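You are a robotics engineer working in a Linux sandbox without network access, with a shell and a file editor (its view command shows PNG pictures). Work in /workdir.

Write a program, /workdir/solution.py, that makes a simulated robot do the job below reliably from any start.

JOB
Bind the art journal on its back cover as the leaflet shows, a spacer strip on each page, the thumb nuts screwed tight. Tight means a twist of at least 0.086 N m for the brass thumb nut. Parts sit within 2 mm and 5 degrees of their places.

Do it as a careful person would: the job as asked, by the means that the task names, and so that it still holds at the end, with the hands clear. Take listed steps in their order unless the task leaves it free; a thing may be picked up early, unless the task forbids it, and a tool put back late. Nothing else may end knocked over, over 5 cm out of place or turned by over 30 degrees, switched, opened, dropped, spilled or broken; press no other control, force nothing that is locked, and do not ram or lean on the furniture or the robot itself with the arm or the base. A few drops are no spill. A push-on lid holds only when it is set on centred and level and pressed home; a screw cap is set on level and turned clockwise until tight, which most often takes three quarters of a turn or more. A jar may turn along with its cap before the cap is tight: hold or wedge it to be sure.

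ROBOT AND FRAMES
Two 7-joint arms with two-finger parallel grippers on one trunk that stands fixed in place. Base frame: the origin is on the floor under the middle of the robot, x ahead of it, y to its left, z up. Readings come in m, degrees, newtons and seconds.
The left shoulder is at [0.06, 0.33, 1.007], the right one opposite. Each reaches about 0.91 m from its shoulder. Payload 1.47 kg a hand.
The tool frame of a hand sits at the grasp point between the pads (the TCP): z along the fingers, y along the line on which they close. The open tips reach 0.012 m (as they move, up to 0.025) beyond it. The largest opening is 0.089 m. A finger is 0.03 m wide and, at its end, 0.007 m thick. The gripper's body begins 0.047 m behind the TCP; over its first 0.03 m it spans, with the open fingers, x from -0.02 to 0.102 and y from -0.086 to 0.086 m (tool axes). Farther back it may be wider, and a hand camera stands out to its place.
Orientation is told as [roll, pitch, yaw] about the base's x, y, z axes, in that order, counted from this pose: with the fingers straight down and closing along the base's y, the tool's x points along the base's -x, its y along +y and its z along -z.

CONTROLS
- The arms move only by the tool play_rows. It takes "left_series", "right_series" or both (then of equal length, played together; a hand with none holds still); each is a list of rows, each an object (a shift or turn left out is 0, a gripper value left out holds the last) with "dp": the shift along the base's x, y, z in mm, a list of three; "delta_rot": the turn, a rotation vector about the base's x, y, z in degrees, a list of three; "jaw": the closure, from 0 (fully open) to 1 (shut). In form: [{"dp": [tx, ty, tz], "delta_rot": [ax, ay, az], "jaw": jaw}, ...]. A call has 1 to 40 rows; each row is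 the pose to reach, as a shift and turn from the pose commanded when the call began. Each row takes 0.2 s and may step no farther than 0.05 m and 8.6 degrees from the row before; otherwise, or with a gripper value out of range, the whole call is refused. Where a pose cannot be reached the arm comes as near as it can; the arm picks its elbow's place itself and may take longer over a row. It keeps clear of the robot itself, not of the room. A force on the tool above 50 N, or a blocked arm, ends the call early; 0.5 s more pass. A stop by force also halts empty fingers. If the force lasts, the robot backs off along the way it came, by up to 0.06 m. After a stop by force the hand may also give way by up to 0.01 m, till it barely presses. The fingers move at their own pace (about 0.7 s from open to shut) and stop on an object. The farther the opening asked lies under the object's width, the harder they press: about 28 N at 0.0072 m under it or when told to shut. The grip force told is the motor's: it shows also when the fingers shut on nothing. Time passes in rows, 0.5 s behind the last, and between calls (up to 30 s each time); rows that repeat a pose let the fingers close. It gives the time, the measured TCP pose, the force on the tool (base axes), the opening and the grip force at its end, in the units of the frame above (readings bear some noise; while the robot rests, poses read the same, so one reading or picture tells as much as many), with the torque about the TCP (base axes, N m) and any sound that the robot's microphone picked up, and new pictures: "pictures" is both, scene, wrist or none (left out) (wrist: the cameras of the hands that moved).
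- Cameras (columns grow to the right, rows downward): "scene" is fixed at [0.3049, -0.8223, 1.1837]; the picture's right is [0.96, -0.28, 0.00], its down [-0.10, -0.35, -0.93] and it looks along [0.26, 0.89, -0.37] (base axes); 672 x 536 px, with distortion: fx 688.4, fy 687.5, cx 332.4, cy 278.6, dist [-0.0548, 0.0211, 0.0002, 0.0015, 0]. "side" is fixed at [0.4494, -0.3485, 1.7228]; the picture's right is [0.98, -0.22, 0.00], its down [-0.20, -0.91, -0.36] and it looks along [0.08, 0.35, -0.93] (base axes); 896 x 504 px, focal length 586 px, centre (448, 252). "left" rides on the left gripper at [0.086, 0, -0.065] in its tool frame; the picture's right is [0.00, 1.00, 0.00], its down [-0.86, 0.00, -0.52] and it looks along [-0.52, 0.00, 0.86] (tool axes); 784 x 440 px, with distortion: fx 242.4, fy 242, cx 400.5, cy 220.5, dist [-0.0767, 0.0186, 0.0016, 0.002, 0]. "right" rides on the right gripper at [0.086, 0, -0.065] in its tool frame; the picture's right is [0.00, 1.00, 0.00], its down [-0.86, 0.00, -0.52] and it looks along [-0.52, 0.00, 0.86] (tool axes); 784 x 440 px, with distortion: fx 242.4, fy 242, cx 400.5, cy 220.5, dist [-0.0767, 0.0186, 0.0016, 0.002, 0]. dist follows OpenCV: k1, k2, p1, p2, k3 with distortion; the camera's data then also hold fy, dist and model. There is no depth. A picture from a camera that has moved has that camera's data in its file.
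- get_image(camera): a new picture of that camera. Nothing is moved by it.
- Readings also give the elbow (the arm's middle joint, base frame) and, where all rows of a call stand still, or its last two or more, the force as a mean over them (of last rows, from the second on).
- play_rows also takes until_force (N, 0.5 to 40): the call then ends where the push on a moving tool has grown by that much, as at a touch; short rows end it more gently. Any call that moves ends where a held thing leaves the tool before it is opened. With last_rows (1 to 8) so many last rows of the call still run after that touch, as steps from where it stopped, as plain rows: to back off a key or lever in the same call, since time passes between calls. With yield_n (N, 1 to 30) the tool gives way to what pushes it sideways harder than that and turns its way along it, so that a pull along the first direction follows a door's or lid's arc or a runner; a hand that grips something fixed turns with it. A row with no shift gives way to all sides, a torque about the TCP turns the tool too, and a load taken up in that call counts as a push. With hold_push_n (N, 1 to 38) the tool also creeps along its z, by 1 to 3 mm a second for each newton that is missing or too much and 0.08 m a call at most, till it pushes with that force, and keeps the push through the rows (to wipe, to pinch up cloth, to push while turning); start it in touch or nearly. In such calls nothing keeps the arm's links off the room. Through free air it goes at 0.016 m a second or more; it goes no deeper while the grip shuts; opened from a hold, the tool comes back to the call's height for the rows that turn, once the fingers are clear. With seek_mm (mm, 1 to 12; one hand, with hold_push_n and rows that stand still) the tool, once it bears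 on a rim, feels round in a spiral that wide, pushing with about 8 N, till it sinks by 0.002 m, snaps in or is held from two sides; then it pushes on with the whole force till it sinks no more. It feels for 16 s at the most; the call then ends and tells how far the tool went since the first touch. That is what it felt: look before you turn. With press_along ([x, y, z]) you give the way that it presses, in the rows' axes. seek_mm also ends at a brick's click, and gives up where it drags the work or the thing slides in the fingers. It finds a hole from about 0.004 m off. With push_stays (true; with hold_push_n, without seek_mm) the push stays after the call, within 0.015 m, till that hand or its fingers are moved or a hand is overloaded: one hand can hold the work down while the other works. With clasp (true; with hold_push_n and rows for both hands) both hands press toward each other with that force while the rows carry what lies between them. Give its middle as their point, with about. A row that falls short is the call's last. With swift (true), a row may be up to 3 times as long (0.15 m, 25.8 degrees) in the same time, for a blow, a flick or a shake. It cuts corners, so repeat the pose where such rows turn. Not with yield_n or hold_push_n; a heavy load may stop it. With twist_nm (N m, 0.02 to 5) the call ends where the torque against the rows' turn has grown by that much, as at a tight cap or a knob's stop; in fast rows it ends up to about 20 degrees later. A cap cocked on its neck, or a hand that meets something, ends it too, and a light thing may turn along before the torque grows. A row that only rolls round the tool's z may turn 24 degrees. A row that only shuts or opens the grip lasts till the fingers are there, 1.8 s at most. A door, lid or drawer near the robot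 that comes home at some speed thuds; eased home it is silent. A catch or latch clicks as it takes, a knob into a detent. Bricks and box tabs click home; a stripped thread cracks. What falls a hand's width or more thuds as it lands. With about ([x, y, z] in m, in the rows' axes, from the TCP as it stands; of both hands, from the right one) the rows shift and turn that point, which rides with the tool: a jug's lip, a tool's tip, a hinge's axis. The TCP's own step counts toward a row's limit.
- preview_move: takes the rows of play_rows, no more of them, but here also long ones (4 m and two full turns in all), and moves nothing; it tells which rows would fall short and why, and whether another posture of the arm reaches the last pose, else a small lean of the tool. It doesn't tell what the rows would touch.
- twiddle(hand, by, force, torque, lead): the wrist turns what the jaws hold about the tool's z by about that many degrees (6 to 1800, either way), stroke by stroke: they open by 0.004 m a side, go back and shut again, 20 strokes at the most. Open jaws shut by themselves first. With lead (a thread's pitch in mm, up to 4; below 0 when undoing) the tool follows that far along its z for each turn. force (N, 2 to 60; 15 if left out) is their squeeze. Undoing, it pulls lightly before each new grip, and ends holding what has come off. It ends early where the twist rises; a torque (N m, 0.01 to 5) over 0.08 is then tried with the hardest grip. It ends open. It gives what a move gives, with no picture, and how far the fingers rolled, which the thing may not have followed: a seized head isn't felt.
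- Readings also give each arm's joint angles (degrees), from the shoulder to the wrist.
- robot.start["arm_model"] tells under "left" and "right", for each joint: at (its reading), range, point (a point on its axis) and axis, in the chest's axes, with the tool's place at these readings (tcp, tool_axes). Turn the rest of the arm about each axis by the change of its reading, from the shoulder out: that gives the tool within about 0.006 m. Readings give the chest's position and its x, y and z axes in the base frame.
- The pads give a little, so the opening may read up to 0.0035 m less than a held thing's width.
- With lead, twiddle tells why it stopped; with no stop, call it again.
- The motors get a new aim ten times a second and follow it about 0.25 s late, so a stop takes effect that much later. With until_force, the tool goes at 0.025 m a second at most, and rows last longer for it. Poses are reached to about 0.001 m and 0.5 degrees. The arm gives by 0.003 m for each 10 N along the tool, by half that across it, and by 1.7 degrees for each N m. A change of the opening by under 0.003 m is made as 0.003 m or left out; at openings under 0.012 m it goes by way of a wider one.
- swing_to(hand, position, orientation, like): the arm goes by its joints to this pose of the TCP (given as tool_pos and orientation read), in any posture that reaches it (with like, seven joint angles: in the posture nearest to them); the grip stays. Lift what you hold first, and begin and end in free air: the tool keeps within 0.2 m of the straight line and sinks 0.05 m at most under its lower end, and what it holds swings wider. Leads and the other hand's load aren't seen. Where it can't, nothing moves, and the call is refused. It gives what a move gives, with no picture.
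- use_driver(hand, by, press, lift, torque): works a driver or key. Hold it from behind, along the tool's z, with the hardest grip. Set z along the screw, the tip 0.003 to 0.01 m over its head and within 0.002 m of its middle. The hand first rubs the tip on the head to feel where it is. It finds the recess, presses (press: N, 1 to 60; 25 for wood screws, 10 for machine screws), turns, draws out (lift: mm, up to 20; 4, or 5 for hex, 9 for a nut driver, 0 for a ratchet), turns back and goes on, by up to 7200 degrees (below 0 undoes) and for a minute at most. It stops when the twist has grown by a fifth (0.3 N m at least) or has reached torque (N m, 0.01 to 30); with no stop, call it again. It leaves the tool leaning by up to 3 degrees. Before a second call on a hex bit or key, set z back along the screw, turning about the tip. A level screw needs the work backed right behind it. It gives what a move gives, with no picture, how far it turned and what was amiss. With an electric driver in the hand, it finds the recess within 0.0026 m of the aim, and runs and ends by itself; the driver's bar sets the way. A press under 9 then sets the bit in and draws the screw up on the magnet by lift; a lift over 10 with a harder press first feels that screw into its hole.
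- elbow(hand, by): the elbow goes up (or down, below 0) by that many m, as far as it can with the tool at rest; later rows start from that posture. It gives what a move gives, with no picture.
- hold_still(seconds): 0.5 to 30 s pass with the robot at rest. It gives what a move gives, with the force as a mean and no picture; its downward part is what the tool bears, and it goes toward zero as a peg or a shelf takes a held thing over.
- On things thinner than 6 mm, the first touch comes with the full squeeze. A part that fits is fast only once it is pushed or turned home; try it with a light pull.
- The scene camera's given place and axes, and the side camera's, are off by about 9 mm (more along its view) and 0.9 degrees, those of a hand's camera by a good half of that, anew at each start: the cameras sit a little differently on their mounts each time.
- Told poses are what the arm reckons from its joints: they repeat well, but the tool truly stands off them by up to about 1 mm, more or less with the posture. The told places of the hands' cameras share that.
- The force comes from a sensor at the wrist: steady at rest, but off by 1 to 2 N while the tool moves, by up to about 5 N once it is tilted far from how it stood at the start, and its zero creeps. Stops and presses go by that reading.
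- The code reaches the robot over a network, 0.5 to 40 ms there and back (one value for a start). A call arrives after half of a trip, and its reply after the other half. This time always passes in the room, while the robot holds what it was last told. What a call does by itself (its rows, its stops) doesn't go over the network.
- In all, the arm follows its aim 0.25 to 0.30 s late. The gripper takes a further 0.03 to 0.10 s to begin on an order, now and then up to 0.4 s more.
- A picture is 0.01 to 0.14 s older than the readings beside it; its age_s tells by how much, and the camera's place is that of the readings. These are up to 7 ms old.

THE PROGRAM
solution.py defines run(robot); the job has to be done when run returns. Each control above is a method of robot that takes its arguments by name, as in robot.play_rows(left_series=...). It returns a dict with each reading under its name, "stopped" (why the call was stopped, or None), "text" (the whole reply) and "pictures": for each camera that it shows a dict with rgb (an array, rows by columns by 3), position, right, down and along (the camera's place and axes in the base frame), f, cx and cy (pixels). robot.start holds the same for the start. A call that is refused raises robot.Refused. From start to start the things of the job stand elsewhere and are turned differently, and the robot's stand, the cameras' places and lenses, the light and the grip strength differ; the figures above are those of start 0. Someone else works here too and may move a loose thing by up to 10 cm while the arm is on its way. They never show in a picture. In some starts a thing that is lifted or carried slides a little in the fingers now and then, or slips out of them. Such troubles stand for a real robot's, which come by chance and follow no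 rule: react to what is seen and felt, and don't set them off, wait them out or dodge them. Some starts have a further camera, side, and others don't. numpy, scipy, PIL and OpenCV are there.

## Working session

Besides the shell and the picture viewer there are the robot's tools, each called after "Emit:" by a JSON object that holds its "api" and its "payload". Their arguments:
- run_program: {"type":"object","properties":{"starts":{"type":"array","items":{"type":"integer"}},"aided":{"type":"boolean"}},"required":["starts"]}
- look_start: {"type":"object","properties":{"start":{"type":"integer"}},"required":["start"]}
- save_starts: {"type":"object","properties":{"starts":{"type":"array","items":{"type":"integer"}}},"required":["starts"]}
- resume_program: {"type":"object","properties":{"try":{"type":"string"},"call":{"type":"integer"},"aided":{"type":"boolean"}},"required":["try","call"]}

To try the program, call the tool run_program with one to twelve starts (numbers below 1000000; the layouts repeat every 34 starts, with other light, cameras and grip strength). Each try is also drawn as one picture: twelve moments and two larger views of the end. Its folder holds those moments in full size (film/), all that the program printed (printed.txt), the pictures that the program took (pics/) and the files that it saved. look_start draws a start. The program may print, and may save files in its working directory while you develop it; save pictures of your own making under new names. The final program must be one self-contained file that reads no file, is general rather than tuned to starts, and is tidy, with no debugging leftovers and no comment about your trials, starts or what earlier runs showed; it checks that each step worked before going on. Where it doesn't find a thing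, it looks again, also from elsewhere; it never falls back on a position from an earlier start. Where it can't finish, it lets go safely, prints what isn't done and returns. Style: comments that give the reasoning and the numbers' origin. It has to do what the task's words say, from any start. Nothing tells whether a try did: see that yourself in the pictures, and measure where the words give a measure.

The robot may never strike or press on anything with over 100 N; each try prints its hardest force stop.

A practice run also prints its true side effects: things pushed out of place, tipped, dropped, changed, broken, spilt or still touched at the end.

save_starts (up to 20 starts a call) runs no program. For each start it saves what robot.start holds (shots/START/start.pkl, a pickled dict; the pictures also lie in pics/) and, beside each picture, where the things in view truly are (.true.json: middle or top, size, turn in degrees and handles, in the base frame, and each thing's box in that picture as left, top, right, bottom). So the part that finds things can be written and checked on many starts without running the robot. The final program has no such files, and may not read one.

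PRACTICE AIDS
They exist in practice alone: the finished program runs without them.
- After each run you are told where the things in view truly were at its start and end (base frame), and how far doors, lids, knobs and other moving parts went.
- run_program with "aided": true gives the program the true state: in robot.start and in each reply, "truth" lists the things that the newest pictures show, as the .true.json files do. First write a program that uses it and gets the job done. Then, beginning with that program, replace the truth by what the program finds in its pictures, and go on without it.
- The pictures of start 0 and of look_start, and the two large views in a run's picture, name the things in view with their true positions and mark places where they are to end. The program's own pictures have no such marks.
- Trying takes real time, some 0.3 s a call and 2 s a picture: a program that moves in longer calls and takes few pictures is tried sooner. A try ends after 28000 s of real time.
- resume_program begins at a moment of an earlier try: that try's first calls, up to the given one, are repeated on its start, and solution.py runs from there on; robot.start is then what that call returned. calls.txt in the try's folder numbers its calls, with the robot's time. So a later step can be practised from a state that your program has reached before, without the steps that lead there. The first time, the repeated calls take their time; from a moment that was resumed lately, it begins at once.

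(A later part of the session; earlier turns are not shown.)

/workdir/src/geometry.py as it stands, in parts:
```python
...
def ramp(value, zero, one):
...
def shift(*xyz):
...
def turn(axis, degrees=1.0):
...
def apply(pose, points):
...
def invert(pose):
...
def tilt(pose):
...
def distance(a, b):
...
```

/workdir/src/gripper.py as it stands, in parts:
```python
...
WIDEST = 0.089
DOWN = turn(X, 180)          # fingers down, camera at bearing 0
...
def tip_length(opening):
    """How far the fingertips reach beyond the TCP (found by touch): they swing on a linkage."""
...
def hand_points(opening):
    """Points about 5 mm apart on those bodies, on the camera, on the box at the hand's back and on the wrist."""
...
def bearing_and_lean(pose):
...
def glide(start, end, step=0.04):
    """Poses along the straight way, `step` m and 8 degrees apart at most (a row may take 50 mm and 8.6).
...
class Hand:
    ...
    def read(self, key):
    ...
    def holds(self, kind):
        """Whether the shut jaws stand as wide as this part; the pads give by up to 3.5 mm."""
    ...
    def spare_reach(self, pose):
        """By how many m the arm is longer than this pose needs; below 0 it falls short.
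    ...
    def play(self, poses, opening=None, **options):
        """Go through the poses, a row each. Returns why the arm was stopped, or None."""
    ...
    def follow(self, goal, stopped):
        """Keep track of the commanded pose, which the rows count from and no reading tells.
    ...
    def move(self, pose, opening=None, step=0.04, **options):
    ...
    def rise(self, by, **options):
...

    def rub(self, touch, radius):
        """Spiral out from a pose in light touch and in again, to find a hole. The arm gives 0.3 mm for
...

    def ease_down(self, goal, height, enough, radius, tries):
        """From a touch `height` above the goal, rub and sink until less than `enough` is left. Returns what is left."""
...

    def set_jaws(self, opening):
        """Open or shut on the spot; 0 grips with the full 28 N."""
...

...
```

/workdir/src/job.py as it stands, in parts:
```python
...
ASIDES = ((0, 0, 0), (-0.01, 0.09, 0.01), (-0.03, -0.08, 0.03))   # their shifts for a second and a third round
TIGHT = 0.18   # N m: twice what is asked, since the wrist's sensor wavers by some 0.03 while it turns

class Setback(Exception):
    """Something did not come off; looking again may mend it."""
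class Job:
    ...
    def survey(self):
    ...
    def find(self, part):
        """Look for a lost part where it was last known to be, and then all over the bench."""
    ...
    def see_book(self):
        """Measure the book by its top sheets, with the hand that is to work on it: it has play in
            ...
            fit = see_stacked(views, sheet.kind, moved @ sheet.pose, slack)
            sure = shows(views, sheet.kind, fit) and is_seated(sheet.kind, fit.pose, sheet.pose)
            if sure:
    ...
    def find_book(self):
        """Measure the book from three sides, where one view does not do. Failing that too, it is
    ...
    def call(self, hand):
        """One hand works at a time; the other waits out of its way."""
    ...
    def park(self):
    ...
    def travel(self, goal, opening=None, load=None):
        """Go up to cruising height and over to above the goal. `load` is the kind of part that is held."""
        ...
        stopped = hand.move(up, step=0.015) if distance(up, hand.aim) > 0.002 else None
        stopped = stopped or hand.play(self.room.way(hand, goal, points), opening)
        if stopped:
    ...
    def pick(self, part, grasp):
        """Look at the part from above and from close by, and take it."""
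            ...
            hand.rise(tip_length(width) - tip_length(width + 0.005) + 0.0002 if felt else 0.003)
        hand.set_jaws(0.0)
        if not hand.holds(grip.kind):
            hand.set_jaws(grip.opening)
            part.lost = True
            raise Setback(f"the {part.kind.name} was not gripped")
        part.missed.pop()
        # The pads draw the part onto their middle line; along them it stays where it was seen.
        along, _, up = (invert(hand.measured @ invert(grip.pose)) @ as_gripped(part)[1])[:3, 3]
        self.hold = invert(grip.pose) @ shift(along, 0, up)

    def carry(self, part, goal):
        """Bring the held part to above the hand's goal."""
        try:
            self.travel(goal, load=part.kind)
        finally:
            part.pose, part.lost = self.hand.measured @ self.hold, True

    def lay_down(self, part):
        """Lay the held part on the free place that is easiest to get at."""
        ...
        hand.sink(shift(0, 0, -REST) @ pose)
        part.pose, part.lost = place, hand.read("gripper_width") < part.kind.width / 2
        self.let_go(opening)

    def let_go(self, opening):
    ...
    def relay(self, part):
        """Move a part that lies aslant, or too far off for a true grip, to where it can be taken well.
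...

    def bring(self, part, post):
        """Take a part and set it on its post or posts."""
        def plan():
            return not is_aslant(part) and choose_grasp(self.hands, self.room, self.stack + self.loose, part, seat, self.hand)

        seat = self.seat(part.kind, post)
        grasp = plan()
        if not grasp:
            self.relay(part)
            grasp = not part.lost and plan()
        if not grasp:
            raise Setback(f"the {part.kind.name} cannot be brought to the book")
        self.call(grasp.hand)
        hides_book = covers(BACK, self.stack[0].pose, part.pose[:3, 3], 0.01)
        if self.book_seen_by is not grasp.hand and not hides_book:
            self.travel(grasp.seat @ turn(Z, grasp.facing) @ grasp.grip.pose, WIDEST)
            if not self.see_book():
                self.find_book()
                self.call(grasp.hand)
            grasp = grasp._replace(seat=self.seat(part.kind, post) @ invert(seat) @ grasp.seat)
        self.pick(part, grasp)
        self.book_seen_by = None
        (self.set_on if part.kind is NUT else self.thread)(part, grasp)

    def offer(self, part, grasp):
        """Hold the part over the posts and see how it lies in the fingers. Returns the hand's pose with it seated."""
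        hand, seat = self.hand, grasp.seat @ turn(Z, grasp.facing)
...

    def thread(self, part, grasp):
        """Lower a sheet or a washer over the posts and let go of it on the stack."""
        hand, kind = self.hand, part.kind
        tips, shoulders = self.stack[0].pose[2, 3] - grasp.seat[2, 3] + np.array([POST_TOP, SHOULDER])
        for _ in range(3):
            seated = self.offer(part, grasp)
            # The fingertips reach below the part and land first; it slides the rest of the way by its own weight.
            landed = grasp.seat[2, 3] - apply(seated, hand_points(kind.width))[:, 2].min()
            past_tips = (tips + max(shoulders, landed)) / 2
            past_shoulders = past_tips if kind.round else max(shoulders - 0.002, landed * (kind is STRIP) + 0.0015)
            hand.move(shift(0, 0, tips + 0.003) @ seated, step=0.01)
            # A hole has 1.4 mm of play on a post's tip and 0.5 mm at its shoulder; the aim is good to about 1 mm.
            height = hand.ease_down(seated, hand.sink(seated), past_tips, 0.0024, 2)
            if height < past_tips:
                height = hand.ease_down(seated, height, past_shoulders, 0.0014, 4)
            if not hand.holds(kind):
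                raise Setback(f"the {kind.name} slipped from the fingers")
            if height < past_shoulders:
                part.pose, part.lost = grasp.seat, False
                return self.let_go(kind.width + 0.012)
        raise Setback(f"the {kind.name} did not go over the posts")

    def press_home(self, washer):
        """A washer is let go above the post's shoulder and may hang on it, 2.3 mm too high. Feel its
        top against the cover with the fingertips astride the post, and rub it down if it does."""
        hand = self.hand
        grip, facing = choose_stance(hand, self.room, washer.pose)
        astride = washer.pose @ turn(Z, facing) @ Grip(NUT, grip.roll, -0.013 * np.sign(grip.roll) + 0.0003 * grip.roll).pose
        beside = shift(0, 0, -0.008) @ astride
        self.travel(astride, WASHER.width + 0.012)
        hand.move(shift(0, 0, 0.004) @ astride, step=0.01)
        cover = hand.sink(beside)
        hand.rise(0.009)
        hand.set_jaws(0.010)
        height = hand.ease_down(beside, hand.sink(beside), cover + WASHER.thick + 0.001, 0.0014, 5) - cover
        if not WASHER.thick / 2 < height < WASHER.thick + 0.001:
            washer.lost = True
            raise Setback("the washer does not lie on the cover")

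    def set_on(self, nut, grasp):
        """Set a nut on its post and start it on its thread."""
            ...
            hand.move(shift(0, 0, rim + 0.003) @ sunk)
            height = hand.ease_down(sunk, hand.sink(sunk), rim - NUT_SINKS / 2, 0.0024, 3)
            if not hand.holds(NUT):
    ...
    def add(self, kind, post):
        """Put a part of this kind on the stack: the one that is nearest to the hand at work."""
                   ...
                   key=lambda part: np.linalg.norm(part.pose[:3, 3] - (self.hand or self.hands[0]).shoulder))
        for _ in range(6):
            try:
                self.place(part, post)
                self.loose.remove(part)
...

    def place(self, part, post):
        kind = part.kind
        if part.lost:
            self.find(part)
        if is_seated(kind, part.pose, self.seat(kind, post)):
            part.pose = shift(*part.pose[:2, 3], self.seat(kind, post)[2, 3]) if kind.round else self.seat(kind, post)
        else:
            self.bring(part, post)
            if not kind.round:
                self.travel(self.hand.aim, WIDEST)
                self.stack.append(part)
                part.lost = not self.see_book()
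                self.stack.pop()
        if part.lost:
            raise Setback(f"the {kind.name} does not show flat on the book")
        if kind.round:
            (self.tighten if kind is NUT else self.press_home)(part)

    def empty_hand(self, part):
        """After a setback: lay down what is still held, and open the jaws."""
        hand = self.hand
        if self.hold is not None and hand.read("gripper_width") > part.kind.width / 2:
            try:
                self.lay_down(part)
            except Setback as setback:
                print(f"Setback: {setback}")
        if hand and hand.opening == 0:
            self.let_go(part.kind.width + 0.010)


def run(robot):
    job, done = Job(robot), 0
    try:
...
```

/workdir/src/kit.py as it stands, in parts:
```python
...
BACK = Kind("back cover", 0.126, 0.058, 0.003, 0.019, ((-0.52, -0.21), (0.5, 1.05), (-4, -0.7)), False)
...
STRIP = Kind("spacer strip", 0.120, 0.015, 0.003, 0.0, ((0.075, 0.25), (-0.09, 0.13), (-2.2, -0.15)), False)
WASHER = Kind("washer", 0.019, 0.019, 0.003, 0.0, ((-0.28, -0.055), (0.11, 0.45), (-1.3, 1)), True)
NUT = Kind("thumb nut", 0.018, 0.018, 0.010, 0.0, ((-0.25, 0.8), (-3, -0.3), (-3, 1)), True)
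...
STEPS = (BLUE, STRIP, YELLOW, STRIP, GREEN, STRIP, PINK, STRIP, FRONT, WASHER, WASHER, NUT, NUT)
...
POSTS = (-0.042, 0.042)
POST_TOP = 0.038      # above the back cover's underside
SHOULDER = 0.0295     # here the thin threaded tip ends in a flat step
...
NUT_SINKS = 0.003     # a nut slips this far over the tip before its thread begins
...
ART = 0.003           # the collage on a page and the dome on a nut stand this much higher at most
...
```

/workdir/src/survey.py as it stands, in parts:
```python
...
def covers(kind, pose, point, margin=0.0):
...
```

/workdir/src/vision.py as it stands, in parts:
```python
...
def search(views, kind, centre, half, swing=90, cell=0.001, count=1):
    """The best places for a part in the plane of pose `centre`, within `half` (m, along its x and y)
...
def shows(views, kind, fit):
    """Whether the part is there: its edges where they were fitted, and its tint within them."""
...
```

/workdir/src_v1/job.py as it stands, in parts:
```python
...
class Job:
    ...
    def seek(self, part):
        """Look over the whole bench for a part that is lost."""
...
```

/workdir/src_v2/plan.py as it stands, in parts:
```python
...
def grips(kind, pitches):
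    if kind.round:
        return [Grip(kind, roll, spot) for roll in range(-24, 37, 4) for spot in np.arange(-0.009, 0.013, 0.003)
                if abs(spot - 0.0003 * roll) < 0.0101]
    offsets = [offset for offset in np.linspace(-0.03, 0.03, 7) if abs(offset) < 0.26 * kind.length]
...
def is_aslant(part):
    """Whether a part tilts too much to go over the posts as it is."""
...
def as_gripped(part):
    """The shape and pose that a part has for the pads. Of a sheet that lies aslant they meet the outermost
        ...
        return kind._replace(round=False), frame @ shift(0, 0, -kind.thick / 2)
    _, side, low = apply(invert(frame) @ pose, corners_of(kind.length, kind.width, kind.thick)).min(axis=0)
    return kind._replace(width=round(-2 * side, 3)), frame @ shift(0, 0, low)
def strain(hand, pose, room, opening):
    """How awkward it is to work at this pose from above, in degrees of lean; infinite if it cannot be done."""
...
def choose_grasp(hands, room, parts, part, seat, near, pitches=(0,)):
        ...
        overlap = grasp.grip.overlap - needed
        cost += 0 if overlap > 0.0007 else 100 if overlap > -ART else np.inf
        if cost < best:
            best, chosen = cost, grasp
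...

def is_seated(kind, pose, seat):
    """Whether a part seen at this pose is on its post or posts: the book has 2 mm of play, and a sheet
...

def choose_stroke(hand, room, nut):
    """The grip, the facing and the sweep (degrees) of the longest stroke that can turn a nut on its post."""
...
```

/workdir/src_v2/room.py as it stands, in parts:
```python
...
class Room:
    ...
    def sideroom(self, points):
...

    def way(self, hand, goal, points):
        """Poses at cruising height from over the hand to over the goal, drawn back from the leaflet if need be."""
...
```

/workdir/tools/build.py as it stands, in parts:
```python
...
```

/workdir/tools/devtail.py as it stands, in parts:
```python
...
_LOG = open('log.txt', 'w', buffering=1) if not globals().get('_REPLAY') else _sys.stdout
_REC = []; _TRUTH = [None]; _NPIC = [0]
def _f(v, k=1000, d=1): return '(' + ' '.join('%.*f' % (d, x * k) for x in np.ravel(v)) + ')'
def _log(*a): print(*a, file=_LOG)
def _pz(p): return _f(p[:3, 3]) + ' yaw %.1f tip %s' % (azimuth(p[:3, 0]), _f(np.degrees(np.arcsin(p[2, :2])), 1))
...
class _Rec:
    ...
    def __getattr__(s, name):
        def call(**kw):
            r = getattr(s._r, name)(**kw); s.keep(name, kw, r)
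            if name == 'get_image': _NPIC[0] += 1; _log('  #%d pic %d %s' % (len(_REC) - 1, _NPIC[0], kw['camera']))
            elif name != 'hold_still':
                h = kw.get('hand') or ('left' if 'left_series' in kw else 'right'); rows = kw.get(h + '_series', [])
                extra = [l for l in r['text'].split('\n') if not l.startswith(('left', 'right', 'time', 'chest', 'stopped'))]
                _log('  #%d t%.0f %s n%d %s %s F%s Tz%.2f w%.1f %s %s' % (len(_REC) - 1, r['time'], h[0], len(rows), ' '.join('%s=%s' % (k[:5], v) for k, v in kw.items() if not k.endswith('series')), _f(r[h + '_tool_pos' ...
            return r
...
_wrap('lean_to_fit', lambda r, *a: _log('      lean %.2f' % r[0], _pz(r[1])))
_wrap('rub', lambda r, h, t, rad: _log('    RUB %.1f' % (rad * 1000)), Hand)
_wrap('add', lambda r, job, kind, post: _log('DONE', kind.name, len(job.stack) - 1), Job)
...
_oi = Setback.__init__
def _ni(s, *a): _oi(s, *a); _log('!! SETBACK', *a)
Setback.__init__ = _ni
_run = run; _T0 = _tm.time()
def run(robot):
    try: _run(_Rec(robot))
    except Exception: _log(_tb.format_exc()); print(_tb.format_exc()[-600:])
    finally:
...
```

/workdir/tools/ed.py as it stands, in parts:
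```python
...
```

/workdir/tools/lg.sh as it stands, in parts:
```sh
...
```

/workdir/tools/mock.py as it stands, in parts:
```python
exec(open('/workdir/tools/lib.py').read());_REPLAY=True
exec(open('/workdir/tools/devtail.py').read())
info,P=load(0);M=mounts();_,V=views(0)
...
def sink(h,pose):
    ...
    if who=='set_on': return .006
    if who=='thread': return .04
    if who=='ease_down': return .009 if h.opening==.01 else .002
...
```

```bash
cd /workdir && cat > /tmp/t1.py <<'E'
exec(open('/workdir/tools/rv.py').read())
for d in sorted(glob.glob('/workdir/runs/01[24]_*')):
    if not os.path.exists(d+'/rec.pkl'): continue
    R=pickle.load(open(d+'/rec.pkl','rb'));L=open(d+'/log.txt').read().split('\n');out=[]
    seat=None
    for l in L:
        m=re.search(r'held vs grip.*seat \((\S+) (\S+) (\S+)\)',l)
        if m: seat=float(m.group(3))/1000
        m=re.match(r'  #(\d+) t',l)
        if m and seat:
            i=int(m.group(1));n,kw,r=R[i];h='left' if 'left_series' in kw else 'right';rows=kw.get(h+'_series',[{}])
            if rows[0].get('jaw',1)<1:
                p=R[i-1][2];w=p[h+'_gripper_width']
                if w>.01: out.append('%s%.1f'%('s' if w<.0165 else 'w' if w<.03 else 'P',1000*(apply(toolpose(p,h),hand_points(round(w,3)))[:,2].min()-seat)))
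                seat=None
    print(d[-11:],*out)
E
python3 /tmp/t1.py
```

```text
/012_start0
/012_start1
012_start19
012_start22
/012_start5
/012_start6
014_start11 P0.6 s-0.1 P-5.0 s-0.5 P-5.0 s3.9 P-5.1 s-0.6 P-5.7 w0.0
014_start17 P18.0 s-0.6 P-5.9 s14.1 s-1.5 P-5.5 s6.7 P-5.4 s-27.2 s-1.4 P-7.4 w-1.0 w-1.2 w7.1 w8.4
014_start19
014_start22 P0.3 s-0.9 P-4.8 s-1.1
014_start23 P17.9
/014_start5
/014_start6 P0.7 s-0.7 P-5.4 s-0.8 P-4.7 s6.4 P-1.5 s-1.0 P-5.3 w-0.5 w-0.6 w7.4 w6.6
/014_start8 P0.9 s15.6 P-4.4 s-0.3 P-0.4 s-22.7 s3.8 P-25.8 w34.9 P-25.4
```

```bash
cd /workdir
cat > /tmp/e4.py <<'E'
exec(open('/workdir/tools/ed.py').read())
between('gripper',"    def rub(self, touch, radius):","    def set_jaws",'''    def seek(self, goal):
        """From a touch above the goal, let the robot feel round for a hole and follow it down. Returns the height left.
        If the part were free already, it would feel round at the bottom instead; so 4 N have to show that it bears."""
        light = self.read("wrist_force")[2]
        self.rise(-0.0012)
        if self.read("wrist_force")[2] > light + 2:
            self.play([self.aim] * 2, hold_push_n=3, seek_mm=2.5, press_along=[0, 0, -1])
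            self.follow(self.measured, True)
        return self.sink(shift(0, 0, goal[2, 3] - self.aim[2, 3]) @ self.aim)

    def rub_down(self, goal, enough):
        """Sink toward the goal; while more than `enough` is left, spiral out from the touch and in again, to find a hole
        too shallow for seek(). The arm gives 0.3 mm for each N, so this presses with 3 to 5 N. The
        book is dragged along within its play, so the spiral is wider than a hole's. Returns the height left."""
        height = self.sink(goal)
        touch = shift(0, 0, height) @ goal
        spiral = [shift(0.0024 * out * np.cos(0.9 * row), 0.0024 * out * np.sin(0.9 * row), -0.0009 - 0.0007 * out) @ touch
                  for row, out in enumerate(1 - abs(np.linspace(-0.9, 1, 40)))]
        for _ in range(4):
            if height > enough:
                self.play(spiral, until_force=9)
                height = self.sink(goal)
        return height

''')
between('room',"    def way(self",None,'''    def way(self, hand, goal, points, load):
        """Poses at cruising height from over the hand to over the goal, drawn back from the leaflet if need be.
        A page is carried along the free lane in front of the posts: if it falls there, it lies flat and unharmed."""
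        def ahead(pose):
            return (invert(self.bench) @ pose)[0, 3]

        def room(pose):
            return min(0.015, 0.015 + hand.spare_reach(pose), self.sideroom(apply(pose, points)))

        start, end = ends = self.cruising(hand.aim, points), self.cruising(goal, points)
        lane = [shift(self.bench[:3, 0] * (-0.016 - ahead(pose))) @ pose for pose in ends]
        back = [shift(self.bench[:3, 0] * min(0.0, -0.05 - ahead(pose))) @ pose for pose in ends]
        in_lane = load is not None and load.width > 0.03 and distance(*ends) > 0.03
        ways = [[self.cruising(pose, points) for a, b in zip([start] + stops, stops + [end])
                 for pose in glide(a, b, 0.02 if load else 0.04)]
                for stops in [lane] * int(in_lane) + [[], back[1:], back[:1], back]]
        return max(ways, key=lambda poses: round(min(map(room, poses)), 3))
''')
sub('job',"self.room.way(hand, goal, points), opening)","self.room.way(hand, goal, points, load), opening)")
sub('plan',"""np.arange(-0.009, 0.013, 0.003)
                if abs(spot - 0.0003 * roll) < 0.0101]""","""np.arange(-0.009, 0.013, 0.003)
                if abs(spot - 0.0003 * roll) < (0.0101 if kind is NUT else 0.0126)]""")
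sub('plan',"""    edges, as of a narrower one at the height of its lower edge; a washer they take by its level diameter.\"\"\"""","""    edges, as of a narrower one at the height of its lower edge; a washer they take by its level diameter.
    Friction holds a sheet up to some 20 degrees askew, so the hand follows a steeper one part of the way.\"\"\"""")
sub('plan',"""    _, side, low = apply(""","""    steep = np.degrees(np.arcsin(pose[2, 1]))
    frame = frame @ turn(X, np.sign(steep) * np.clip(abs(steep) - 12, 0, 12))
    _, side, low = apply(""")
sub('plan',"""        cost += 0 if overlap > 0.0007 else 100 if overlap > -ART else np.inf
""","""        cost += 70 * ramp(overlap, 0.002, 0.0) if overlap > -ART else np.inf
""")
between('plan',"def is_seated(","def choose_stroke",'''def is_threaded(kind, pose, seat):
    """Whether a part seen at this pose has its holes on the posts, at whatever height. The book has 2 mm of play."""
    holes = np.array([(x, kind.spine, 0) for x in ((0,) if kind.round else POSTS)])
    seen = apply(invert(seat) @ pose, holes)
    return np.linalg.norm((seen[:, None] - holes)[..., :2], axis=2).min(axis=1).max() < 0.0045


def choose_stance(hand, room, spot, facings):
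    """The easiest pose in which the hand has the lowest edge of its fingertips on a spot, given as a level pose."""
    def cost(stance):
        roll, pose = stance
        return abs(roll) + strain(hand, pose, room, NUT.width + 0.012) + 0.05 * abs(bearing_and_lean(pose)[0] - hand.bearing)

    return min(((roll, spot @ turn(Z, facing) @ turn(Y, -roll) @ DOWN @ shift(0.013 * np.sign(roll), 0, -tip_length(0.01)))
                for roll in range(-24, 37, 4) for facing in facings), key=cost)[1]


''')
sub('job',"sure = shows(views, sheet.kind, fit) and is_seated(sheet.kind, fit.pose, sheet.pose)","sure = shows(views, sheet.kind, fit) and tilt(fit.pose) < 4")
sub('job',"""        hand.set_jaws(0.0)
        if not hand.holds(grip.kind):
            hand.set_jaws(grip.opening)
            part.lost = True
            raise Setback(f"the {part.kind.name} was not gripped")
        part.missed.pop()
        # The pads draw the part onto their middle line; along them it stays where it was seen.
        along, _, up = (invert(hand.measured @ invert(grip.pose)) @ as_gripped(part)[1])[:3, 3]
        self.hold = invert(grip.pose) @ shift(along, 0, up)
""","""        hand.set_jaws(0.0)
        between = hand.measured @ invert(grip.pose)
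        if hand.holds(grip.kind):
            # The pads draw the part onto their middle line; along them it stays where it was seen.
            along, _, up = (invert(between) @ as_gripped(part)[1])[:3, 3]
            self.hold = invert(grip.pose) @ shift(along, 0, up)
        elif is_aslant(part) and 0.001 < hand.read("gripper_width") < part.kind.thick + ART:
            # A steep sheet swings upright between the pads. It is to be stood on the near end of
            # its rests, leaning the way that it did, so that it falls face up when they open.
            high = -np.sign(between[:3, 1] @ part.pose[:3, 2])
            self.hold = invert(shift(0, -0.2 * high * part.kind.width, 0) @ turn(X, -12 * high) @ grip.pose)
        else:
            hand.set_jaws(grip.opening)
            part.lost = True
            raise Setback(f"the {part.kind.name} was not gripped")
        part.missed.pop()
""")
sub('job',"""        part.pose, part.lost = place, hand.read("gripper_width") < part.kind.width / 2
""","""        part.pose, part.lost = place, hand.read("gripper_width") < 0.7 * part.kind.width
""")
between('job',"    def bring(self","    def offer(",'''    def bring(self, part, post):
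        """Take a part and set it on its post or posts."""
        def plan():
            hides_book = covers(BACK, self.stack[0].pose, part.pose[:3, 3], 0.02) and not part.kind.round
            if not (part.lost or is_aslant(part) or hides_book):
                return choose_grasp(self.hands, self.room, self.stack + self.loose, part, seat, self.hand)

        seat = self.seat(part.kind, post)
        grasp = plan()
        if not grasp:
            self.relay(part)
            grasp = plan()
        if not grasp:
            raise Setback(f"the {part.kind.name} cannot be brought to the book yet")
        self.call(grasp.hand)
        if self.book_seen_by is not grasp.hand:
            self.travel(grasp.seat @ turn(Z, grasp.facing) @ grasp.grip.pose, WIDEST)
            if not self.see_book():
                self.find_book()
                self.call(grasp.hand)
            grasp = grasp._replace(seat=self.seat(part.kind, post) @ invert(seat) @ grasp.seat)
        self.pick(part, grasp)
        self.book_seen_by = None
        (self.set_on if part.kind is NUT else self.thread)(part, grasp)

''')
between('job',"    def thread(self","    def set_on(",'''    def thread(self, part, grasp):
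        """Lower a sheet or a washer over the posts and let go of it on the stack."""
        hand, kind = self.hand, part.kind
        tips, shoulders = self.stack[0].pose[2, 3] - grasp.seat[2, 3] + np.array([POST_TOP, SHOULDER])
        seated = self.offer(part, grasp)
        # The fingertips reach below the part and land first; it slides the rest of the way by its own weight.
        landed = grasp.seat[2, 3] - apply(seated, hand_points(kind.width))[:, 2].min()
        for aside in PECKS:
            goal = shift(*aside, 0) @ seated
            hand.move(shift(0, 0, tips + 0.003) @ goal, step=0.01)
            height = hand.sink(goal)
            if not hand.holds(kind):
                raise Setback(f"the {kind.name} slipped from the fingers")
            if height < (tips + max(shoulders, landed)) / 2:
                break
        else:
            raise Setback(f"the {kind.name} did not go over the posts")
        # A sheet has to get past the shoulders, where its holes have 0.5 mm of play, and on until a finger
        # is on the page beneath or on its collage: let go higher up, a page tips and jams.
        enough = min(landed + ART + 0.0025, max(shoulders - 0.0022, landed * (kind is STRIP) + 0.001))
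        for _ in range(3):
            if height > enough and hand.holds(kind) and not kind.round:
                height = hand.seek(goal)
        part.pose, part.lost = grasp.seat, not hand.holds(kind)
        self.let_go(kind.width + 0.012)

    def press_spine(self, sheet):
        """Press a sheet that hangs on the posts down onto the stack, with the fingertips between its holes."""
        self.call(self.hand or self.hands[0])
        hand, kind = self.hand, sheet.kind
        goal = choose_stance(hand, self.room, sheet.pose @ shift(0, kind.spine, kind.thick - 0.003), (0, 180))
        self.travel(goal, 0.002)
        self.book_seen_by = None
        hand.move(shift(0, 0, self.room.level + POST_TOP + 0.012 - sheet.pose[2, 3]) @ goal, step=0.01)
        height = hand.sink(goal)
        for _ in range(4):
            if height > 0.0055:
                height = hand.seek(goal)
        if height > 0.0055:
            sheet.lost = True
            raise Setback(f"the {kind.name} does not go down the posts")

    def press_home(self, washer):
        """A washer is let go above the post's shoulder and may hang on it, 2.3 mm too high. Feel its
        top against the cover with the fingertips astride the post, and rub it down if it does."""
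        hand = self.hand
        goal = choose_stance(hand, self.room, shift(0, 0, -0.005) @ washer.pose, range(-180, 180, 15))
        self.travel(goal, WASHER.width + 0.012)
        hand.move(shift(0, 0, 0.013) @ goal, step=0.01)
        cover = hand.sink(goal) + tip_length(0.010) - tip_length(WASHER.width + 0.012)
        hand.rise(0.009)
        hand.set_jaws(0.010)
        height = hand.rub_down(goal, cover + WASHER.thick + 0.001) - cover
        if not WASHER.thick / 2 < height < WASHER.thick + 0.001:
            washer.lost = True
            raise Setback("the washer does not lie on the cover")

''')
sub('job',"height = hand.ease_down(sunk, hand.sink(sunk), rim - NUT_SINKS / 2, 0.0024, 3)","height = hand.rub_down(sunk, rim - NUT_SINKS / 2)")
sub('job',"        for _ in range(6):\n            try:\n                self.place","        for _ in range(12):\n            try:\n                self.place")
between('job',"    def place(self","    def empty_hand",'''    def place(self, part, post):
        kind = part.kind
        if part.lost:
            self.find(part)
        seat = self.seat(kind, post)
        if is_threaded(kind, part.pose, seat):
            part.pose = shift(*part.pose[:2, 3], seat[2, 3]) if kind.round else seat
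            if not kind.round:
                self.press_spine(part)
        else:
            self.bring(part, post)
            if not (kind.round or part.lost):
                self.travel(self.hand.aim, WIDEST)
                self.stack.append(part)
                part.lost = not self.see_book()
                self.stack.pop()
        if part.lost:
            raise Setback(f"the {kind.name} does not show flat on the book")
        if kind.round:
            (self.tighten if kind is NUT else self.press_home)(part)

''')
sub('job',"TIGHT = 0.18","""# Where a part is tried on the posts, in turn. A hole has 1.4 mm of play on a tip, and the aim is good to about 1 mm.
PECKS = 0.001 * np.array([(0, 0), (0, 2), (0, -2), (1.7, 1), (-1.7, -1), (1.7, -1), (-1.7, 1)])
TIGHT = 0.18""")
sub('job','''        if self.hold is not None and hand.read("gripper_width") > part.kind.width / 2:''','''        if self.hold is not None and hand.read("gripper_width") > 0.001:''')
E
python3 /tmp/e4.py; grep -n "is_seated\|ease_down\|\.rub(" src/*.py; python3 - <<'E'
import pickle
for s in (22,6):
    R=pickle.load(open(f'/workdir/runs/015_start{s}/rec.pkl','rb'))
    print([ (i,r['left_gripper_width']) for i,(n,kw,r) in enumerate(R) if 'left the tool' in (r.get('stopped') or '')])
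E
W=110 tools/lg.sh 014s6 'DONE front cover' 1 40 | grep -v fit | tail -22
```

```text
[(195, 0.0012), (215, 0.0), (237, 0.0)]
[(119, 0.0265)]
 #348 t780 r n7 (666.9 -116.4 837.3) F(-0.1 -0.4 0.5) Tz0.01 w18.7 
 #350 pic 65 right
 held vs grip (-0.4 -0.3 0.0) yaw -0.0 seat (666.3 -116.5 784.5) yaw -90.0
 #351 t783 r n2 (666.3 -116.5 818.4) F(-0.2 -0.3 0.4) Tz0.02 w18.7 
 #352 t785 r n10 until=3 (666.3 -116.4 809.5) F(0.1 -0.4 0.9) Tz0.00 w18.7 STOP 10 force
 left 4.4
 #353 t787 r n2 (666.2 -116.5 809.4) F(-0.1 -0.2 0.5) Tz0.01 w30.7 
 #354 t788 r n2 (666.6 -116.1 837.4) F(0.0 -0.2 0.4) Tz0.02 w30.7 
 #355 t789 r n1 (665.7 -116.7 837.1) F(0.1 -0.2 0.3) Tz0.01 w30.7 
 #356 t790 r n3 (665.9 -116.6 816.0) F(0.0 -0.3 0.5) Tz0.01 w30.7 
 #357 t793 r n9 until=3 (666.4 -116.5 808.9) F(-0.1 -0.2 1.4) Tz0.02 w30.7 STOP 8 force
 left 5.0
 #358 t794 r n1 (665.8 -116.7 817.9) F(-0.1 -0.1 0.3) Tz0.01 w30.7 
 #359 t795 r n2 (666.0 -116.2 817.7) F(0.1 -0.1 0.4) Tz0.01 w9.6 
 #360 t798 r n10 until=3 (666.7 -116.2 812.0) F(0.0 -0.2 0.8) Tz0.01 w9.6 STOP 7 force
 left 8.1
DONE washer 10
== washer (542.4 -280.3 757.7) yaw -90.0 right roll 0 pitch 0 off 0 h0 facing -180
 #361 t800 r n2 (666.6 -116.2 837.9) F(0.2 0.0 0.5) Tz0.00 w9.6 
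 #362 t801 r n3 (666.6 -32.4 837.4) F(0.3 -0.6 0.4) Tz0.02 w88.9 
 #364 pic 66 right
 book True (647.8 -73.5 757.3) yaw -89.9 TRUE (648 -74) z (757 795) yaw -90.0 tilt 0
```

```bash
cd /workdir && cat > /tmp/e5.py <<'E'
exec(open('/workdir/tools/ed.py').read())
sub('job',"hand.sink(goal) + tip_length(0.010) - tip_length(WASHER.width + 0.012)","hand.sink(goal)")
sub('job',"        self.call(self.hand or self.hands[0])\n","")
between('job',"    def empty_hand","def run(",'''    def empty_hand(self, part):
        """After a setback: lay down what is still held, and open the jaws."""
        hand = self.hand
        if hand and hand.opening == 0:
            hand.set_jaws(0.0)   # the fingers may still be on their way
            if self.hold is not None and hand.read("gripper_width") > 0.001:
                try:
                    return self.lay_down(part)
                except Setback as setback:
                    print(f"Setback: {setback}")
            self.let_go(part.kind.width + 0.010)


''')
s=open('/workdir/tools/devtail.py').read()
s=s.replace("_wrap('rub', lambda r, h, t, rad: _log('    RUB %.1f' % (rad * 1000)), Hand)","_wrap('seek', lambda r, h, g: _log('    SEEK'), Hand)\n_wrap('press_spine', lambda r, *a: _log('    PRESSED'), Job)")
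s=s.replace("            if name == 'get_image': _NPIC","            if r.get('time', 0) > _CAP: raise _TimeUp()\n            if name == 'get_image': _NPIC")
s=s.replace("_REC = [];","_CAP = 2500\nclass _TimeUp(Exception): pass\n_REC = [];")
s=s.replace("    except Exception: _log","    except _TimeUp: _log('TIME UP'); print('time up')\n    except Exception: _log")
s=s.replace("('left', 'right', 'time', 'chest', 'stopped'))]","('left', 'right', 'time', 'chest', 'stopped'))]; extra = [e[-45:] for e in extra]").replace("r['stopped'][:75]","r['stopped'].split(': ')[-1 if ': ' not in r['stopped'] else 1][:24]")
s=s.replace("def _ni(s, *a): _oi(s, *a); _log('!! SETBACK', *a)","def _ni(s, *a): _oi(s, *a); _log('!! SETBACK', *a)\n_print = print\ndef print(*a):\n    if 'file' not in a and not str(a[0]).startswith('Setback'): _print(*a)")
s=s.replace("def _log(*a): print(*a, file=_LOG)","def _log(*a): _LOG.write(' '.join(map(str, a)) + '\\n')")
open('/workdir/tools/devtail.py','w').write(s)
E
python3 /tmp/e5.py
cat > tools/x5.py <<'E'
# injected drops, torque limit
_rs = np.random.default_rng(int(_tm.time() * 1e6) % 1000003)
_DROP = [None]; _carry = Job.carry; _way = Room.way; _play = Hand.play
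def _xcarry(job, part, goal):
    n = getattr(part, 'drops', 0)
    if _sys._getframe(1).f_code.co_name == 'offer' and n < (2 if part.kind is NUT else 1) and (part.kind is not STRIP or _rs.random() < .6):
        part.drops = n + 1; _DROP[0] = 'armed', part
    elif part.kind is STRIP: part.drops = 1
    _carry(job, part, goal)
def _xway(room, *a):
    w = _way(room, *a)
    if _DROP[0]: _DROP[0] = 'now', _DROP[0][1]
    return w
def _xplay(h, poses, opening=None, **k):
    if not _DROP[0] or _DROP[0][0] != 'now': return _play(h, poses, opening, **k)
    part = _DROP[0][1]; _DROP[0] = None
    n = len(poses) if _rs.random() < .25 else int(_rs.integers(1, len(poses) + 1))
    _play(h, poses[:n]); _log('DROP', part.kind.name, n, len(poses))
    _play(h, (poses[n:] + [poses[-1]] * 2)[:2], part.kind.width + 0.008); _play(h, [h.aim] * 2, 0.0)
    return 'dropped'
Job.carry, Room.way, Hand.play = _xcarry, _xway, _xplay
def _torque(job, nut):
    hand = job.hand; grip, start, sweep = choose_stroke(hand, job.room, nut.pose); axis = shift(0, 0, .002) @ nut.pose; first = axis @ turn(Z, start) @ grip.pose
    job.travel(first, .028); hand.move(first, step=.004, until_force=5); hand.set_jaws(0)
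    for t in (.2, .24, .28, .34, .42):
        s = hand.play(stroke(axis, invert(axis) @ hand.aim, 16, step=2, press=0), twist_nm=t); _log('XQ', t, bool(s), '%.1f' % hand.bearing)
    hand.set_jaws(.028)
def _run(robot):
    job = Job(robot); job.survey(); tighten = job.tighten; place = job.place
    def limited(part, post):
        part.tries = getattr(part, 'tries', 0) + 1
        if part.tries > 7: raise KeyError
        place(part, post)
    job.place = limited
    for done, kind in enumerate(STEPS):
        job.tighten = tighten if done == 12 else lambda nut: None
        try: job.add(kind, POSTS[done % 2] if kind.round else 0.0)
        except KeyError: _log('GAVE UP', kind.name); [setattr(p, 'tries', 0) for p in job.loose]
    if job.stack[-1].kind is NUT: _torque(job, job.stack[-1])
    job.park()
E
sed -i "s/    if who=='press_home'.*/    if who=='press_home': return .005/; s/    if who=='thread': return .04/    if who=='thread': return float(np.random.choice([.04,.02,.003]))\n    if who=='press_spine': return .02/; s/    if who=='ease_down'.*/    if who=='rub_down': return .008 if h.opening==.01 else .002/" tools/mock.py
python3 tools/build.py --dev tools/x5.py; timeout 570 python3 tools/mock.py tools/x5.py > /tmp/mock.txt 2>&1; grep -v '^  #\|^    \|^==' /tmp/mock.txt | cut -c1-70 | tr '\n' '|' | cut -c1-2500; tail -5 /tmp/mock.txt
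```

```text
1628 lines
DROP blue page 11 18|!! SETBACK the left arm was stopped: dropped|DONE blue page 1|DONE spacer strip 2|DROP yellow page 10 14|!! SETBACK the right arm was stopped: dropped|DONE yellow page 3|DONE spacer strip 4|DROP green page 11 17|!! SETBACK the left arm was stopped: dropped|DONE green page 5|!! SETBACK the spacer strip does not show flat on the book|!! SETBACK the spacer strip did not go over the posts|!! SETBACK the spacer strip does not show flat on the book|DONE spacer strip 6|DROP pink page 13 14|!! SETBACK the left arm was stopped: dropped|!! SETBACK the pink page does not show flat on the book|DONE pink page 7|DROP spacer strip 7 7|!! SETBACK the left arm was stopped: dropped|DONE spacer strip 8|DROP front cover 1 17|!! SETBACK the right arm was stopped: dropped|!! SETBACK the front cover did not go over the posts|!! SETBACK the front cover does not show flat on the book|!! SETBACK the front cover cannot be reached|!! SETBACK the front cover cannot be reached|!! SETBACK the front cover cannot be reached|!! SETBACK the front cover cannot be reached|GAVE UP front cover|DROP washer 11 11|!! SETBACK the right arm was stopped: dropped|DONE washer 9|DROP washer 11 17|!! SETBACK the right arm was stopped: dropped|DONE washer 10|DROP thumb nut 5 14|!! SETBACK the right arm was stopped: dropped|DROP thumb nut 3 10|!! SETBACK the right arm was stopped: dropped|DONE thumb nut 11|!! SETBACK the thumb nut cannot be reached|DROP thumb nut 13 13|!! SETBACK the right arm was stopped: dropped|DROP thumb nut 12 12|!! SETBACK the left arm was stopped: dropped|DONE thumb nut 12|XQ 0.2 False 24.0|XQ 0.24 True 8.0|XQ 0.28 False -8.0|XQ 0.34 True -24.0|XQ 0.42 True -40.0|END cpu 84 wall 83|
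  #956 t1251 l n2  (666.3 17.6 814.6) F(0.0 0.0 0.0) Tz0.00 w28.0  ['']
  #957 t1252 l n2  (666.3 17.6 838.2) F(0.0 0.0 0.0) Tz0.00 w28.0  ['']
  #958 t1255 l n14  (510.0 490.1 1007.2) F(0.0 0.0 0.0) Tz0.00 w89.0  ['']
  #959 t1256 l n1  (510.0 490.1 1007.2) F(0.0 0.0 0.0) Tz0.00 w89.0  ['']
END cpu 84 wall 83
```

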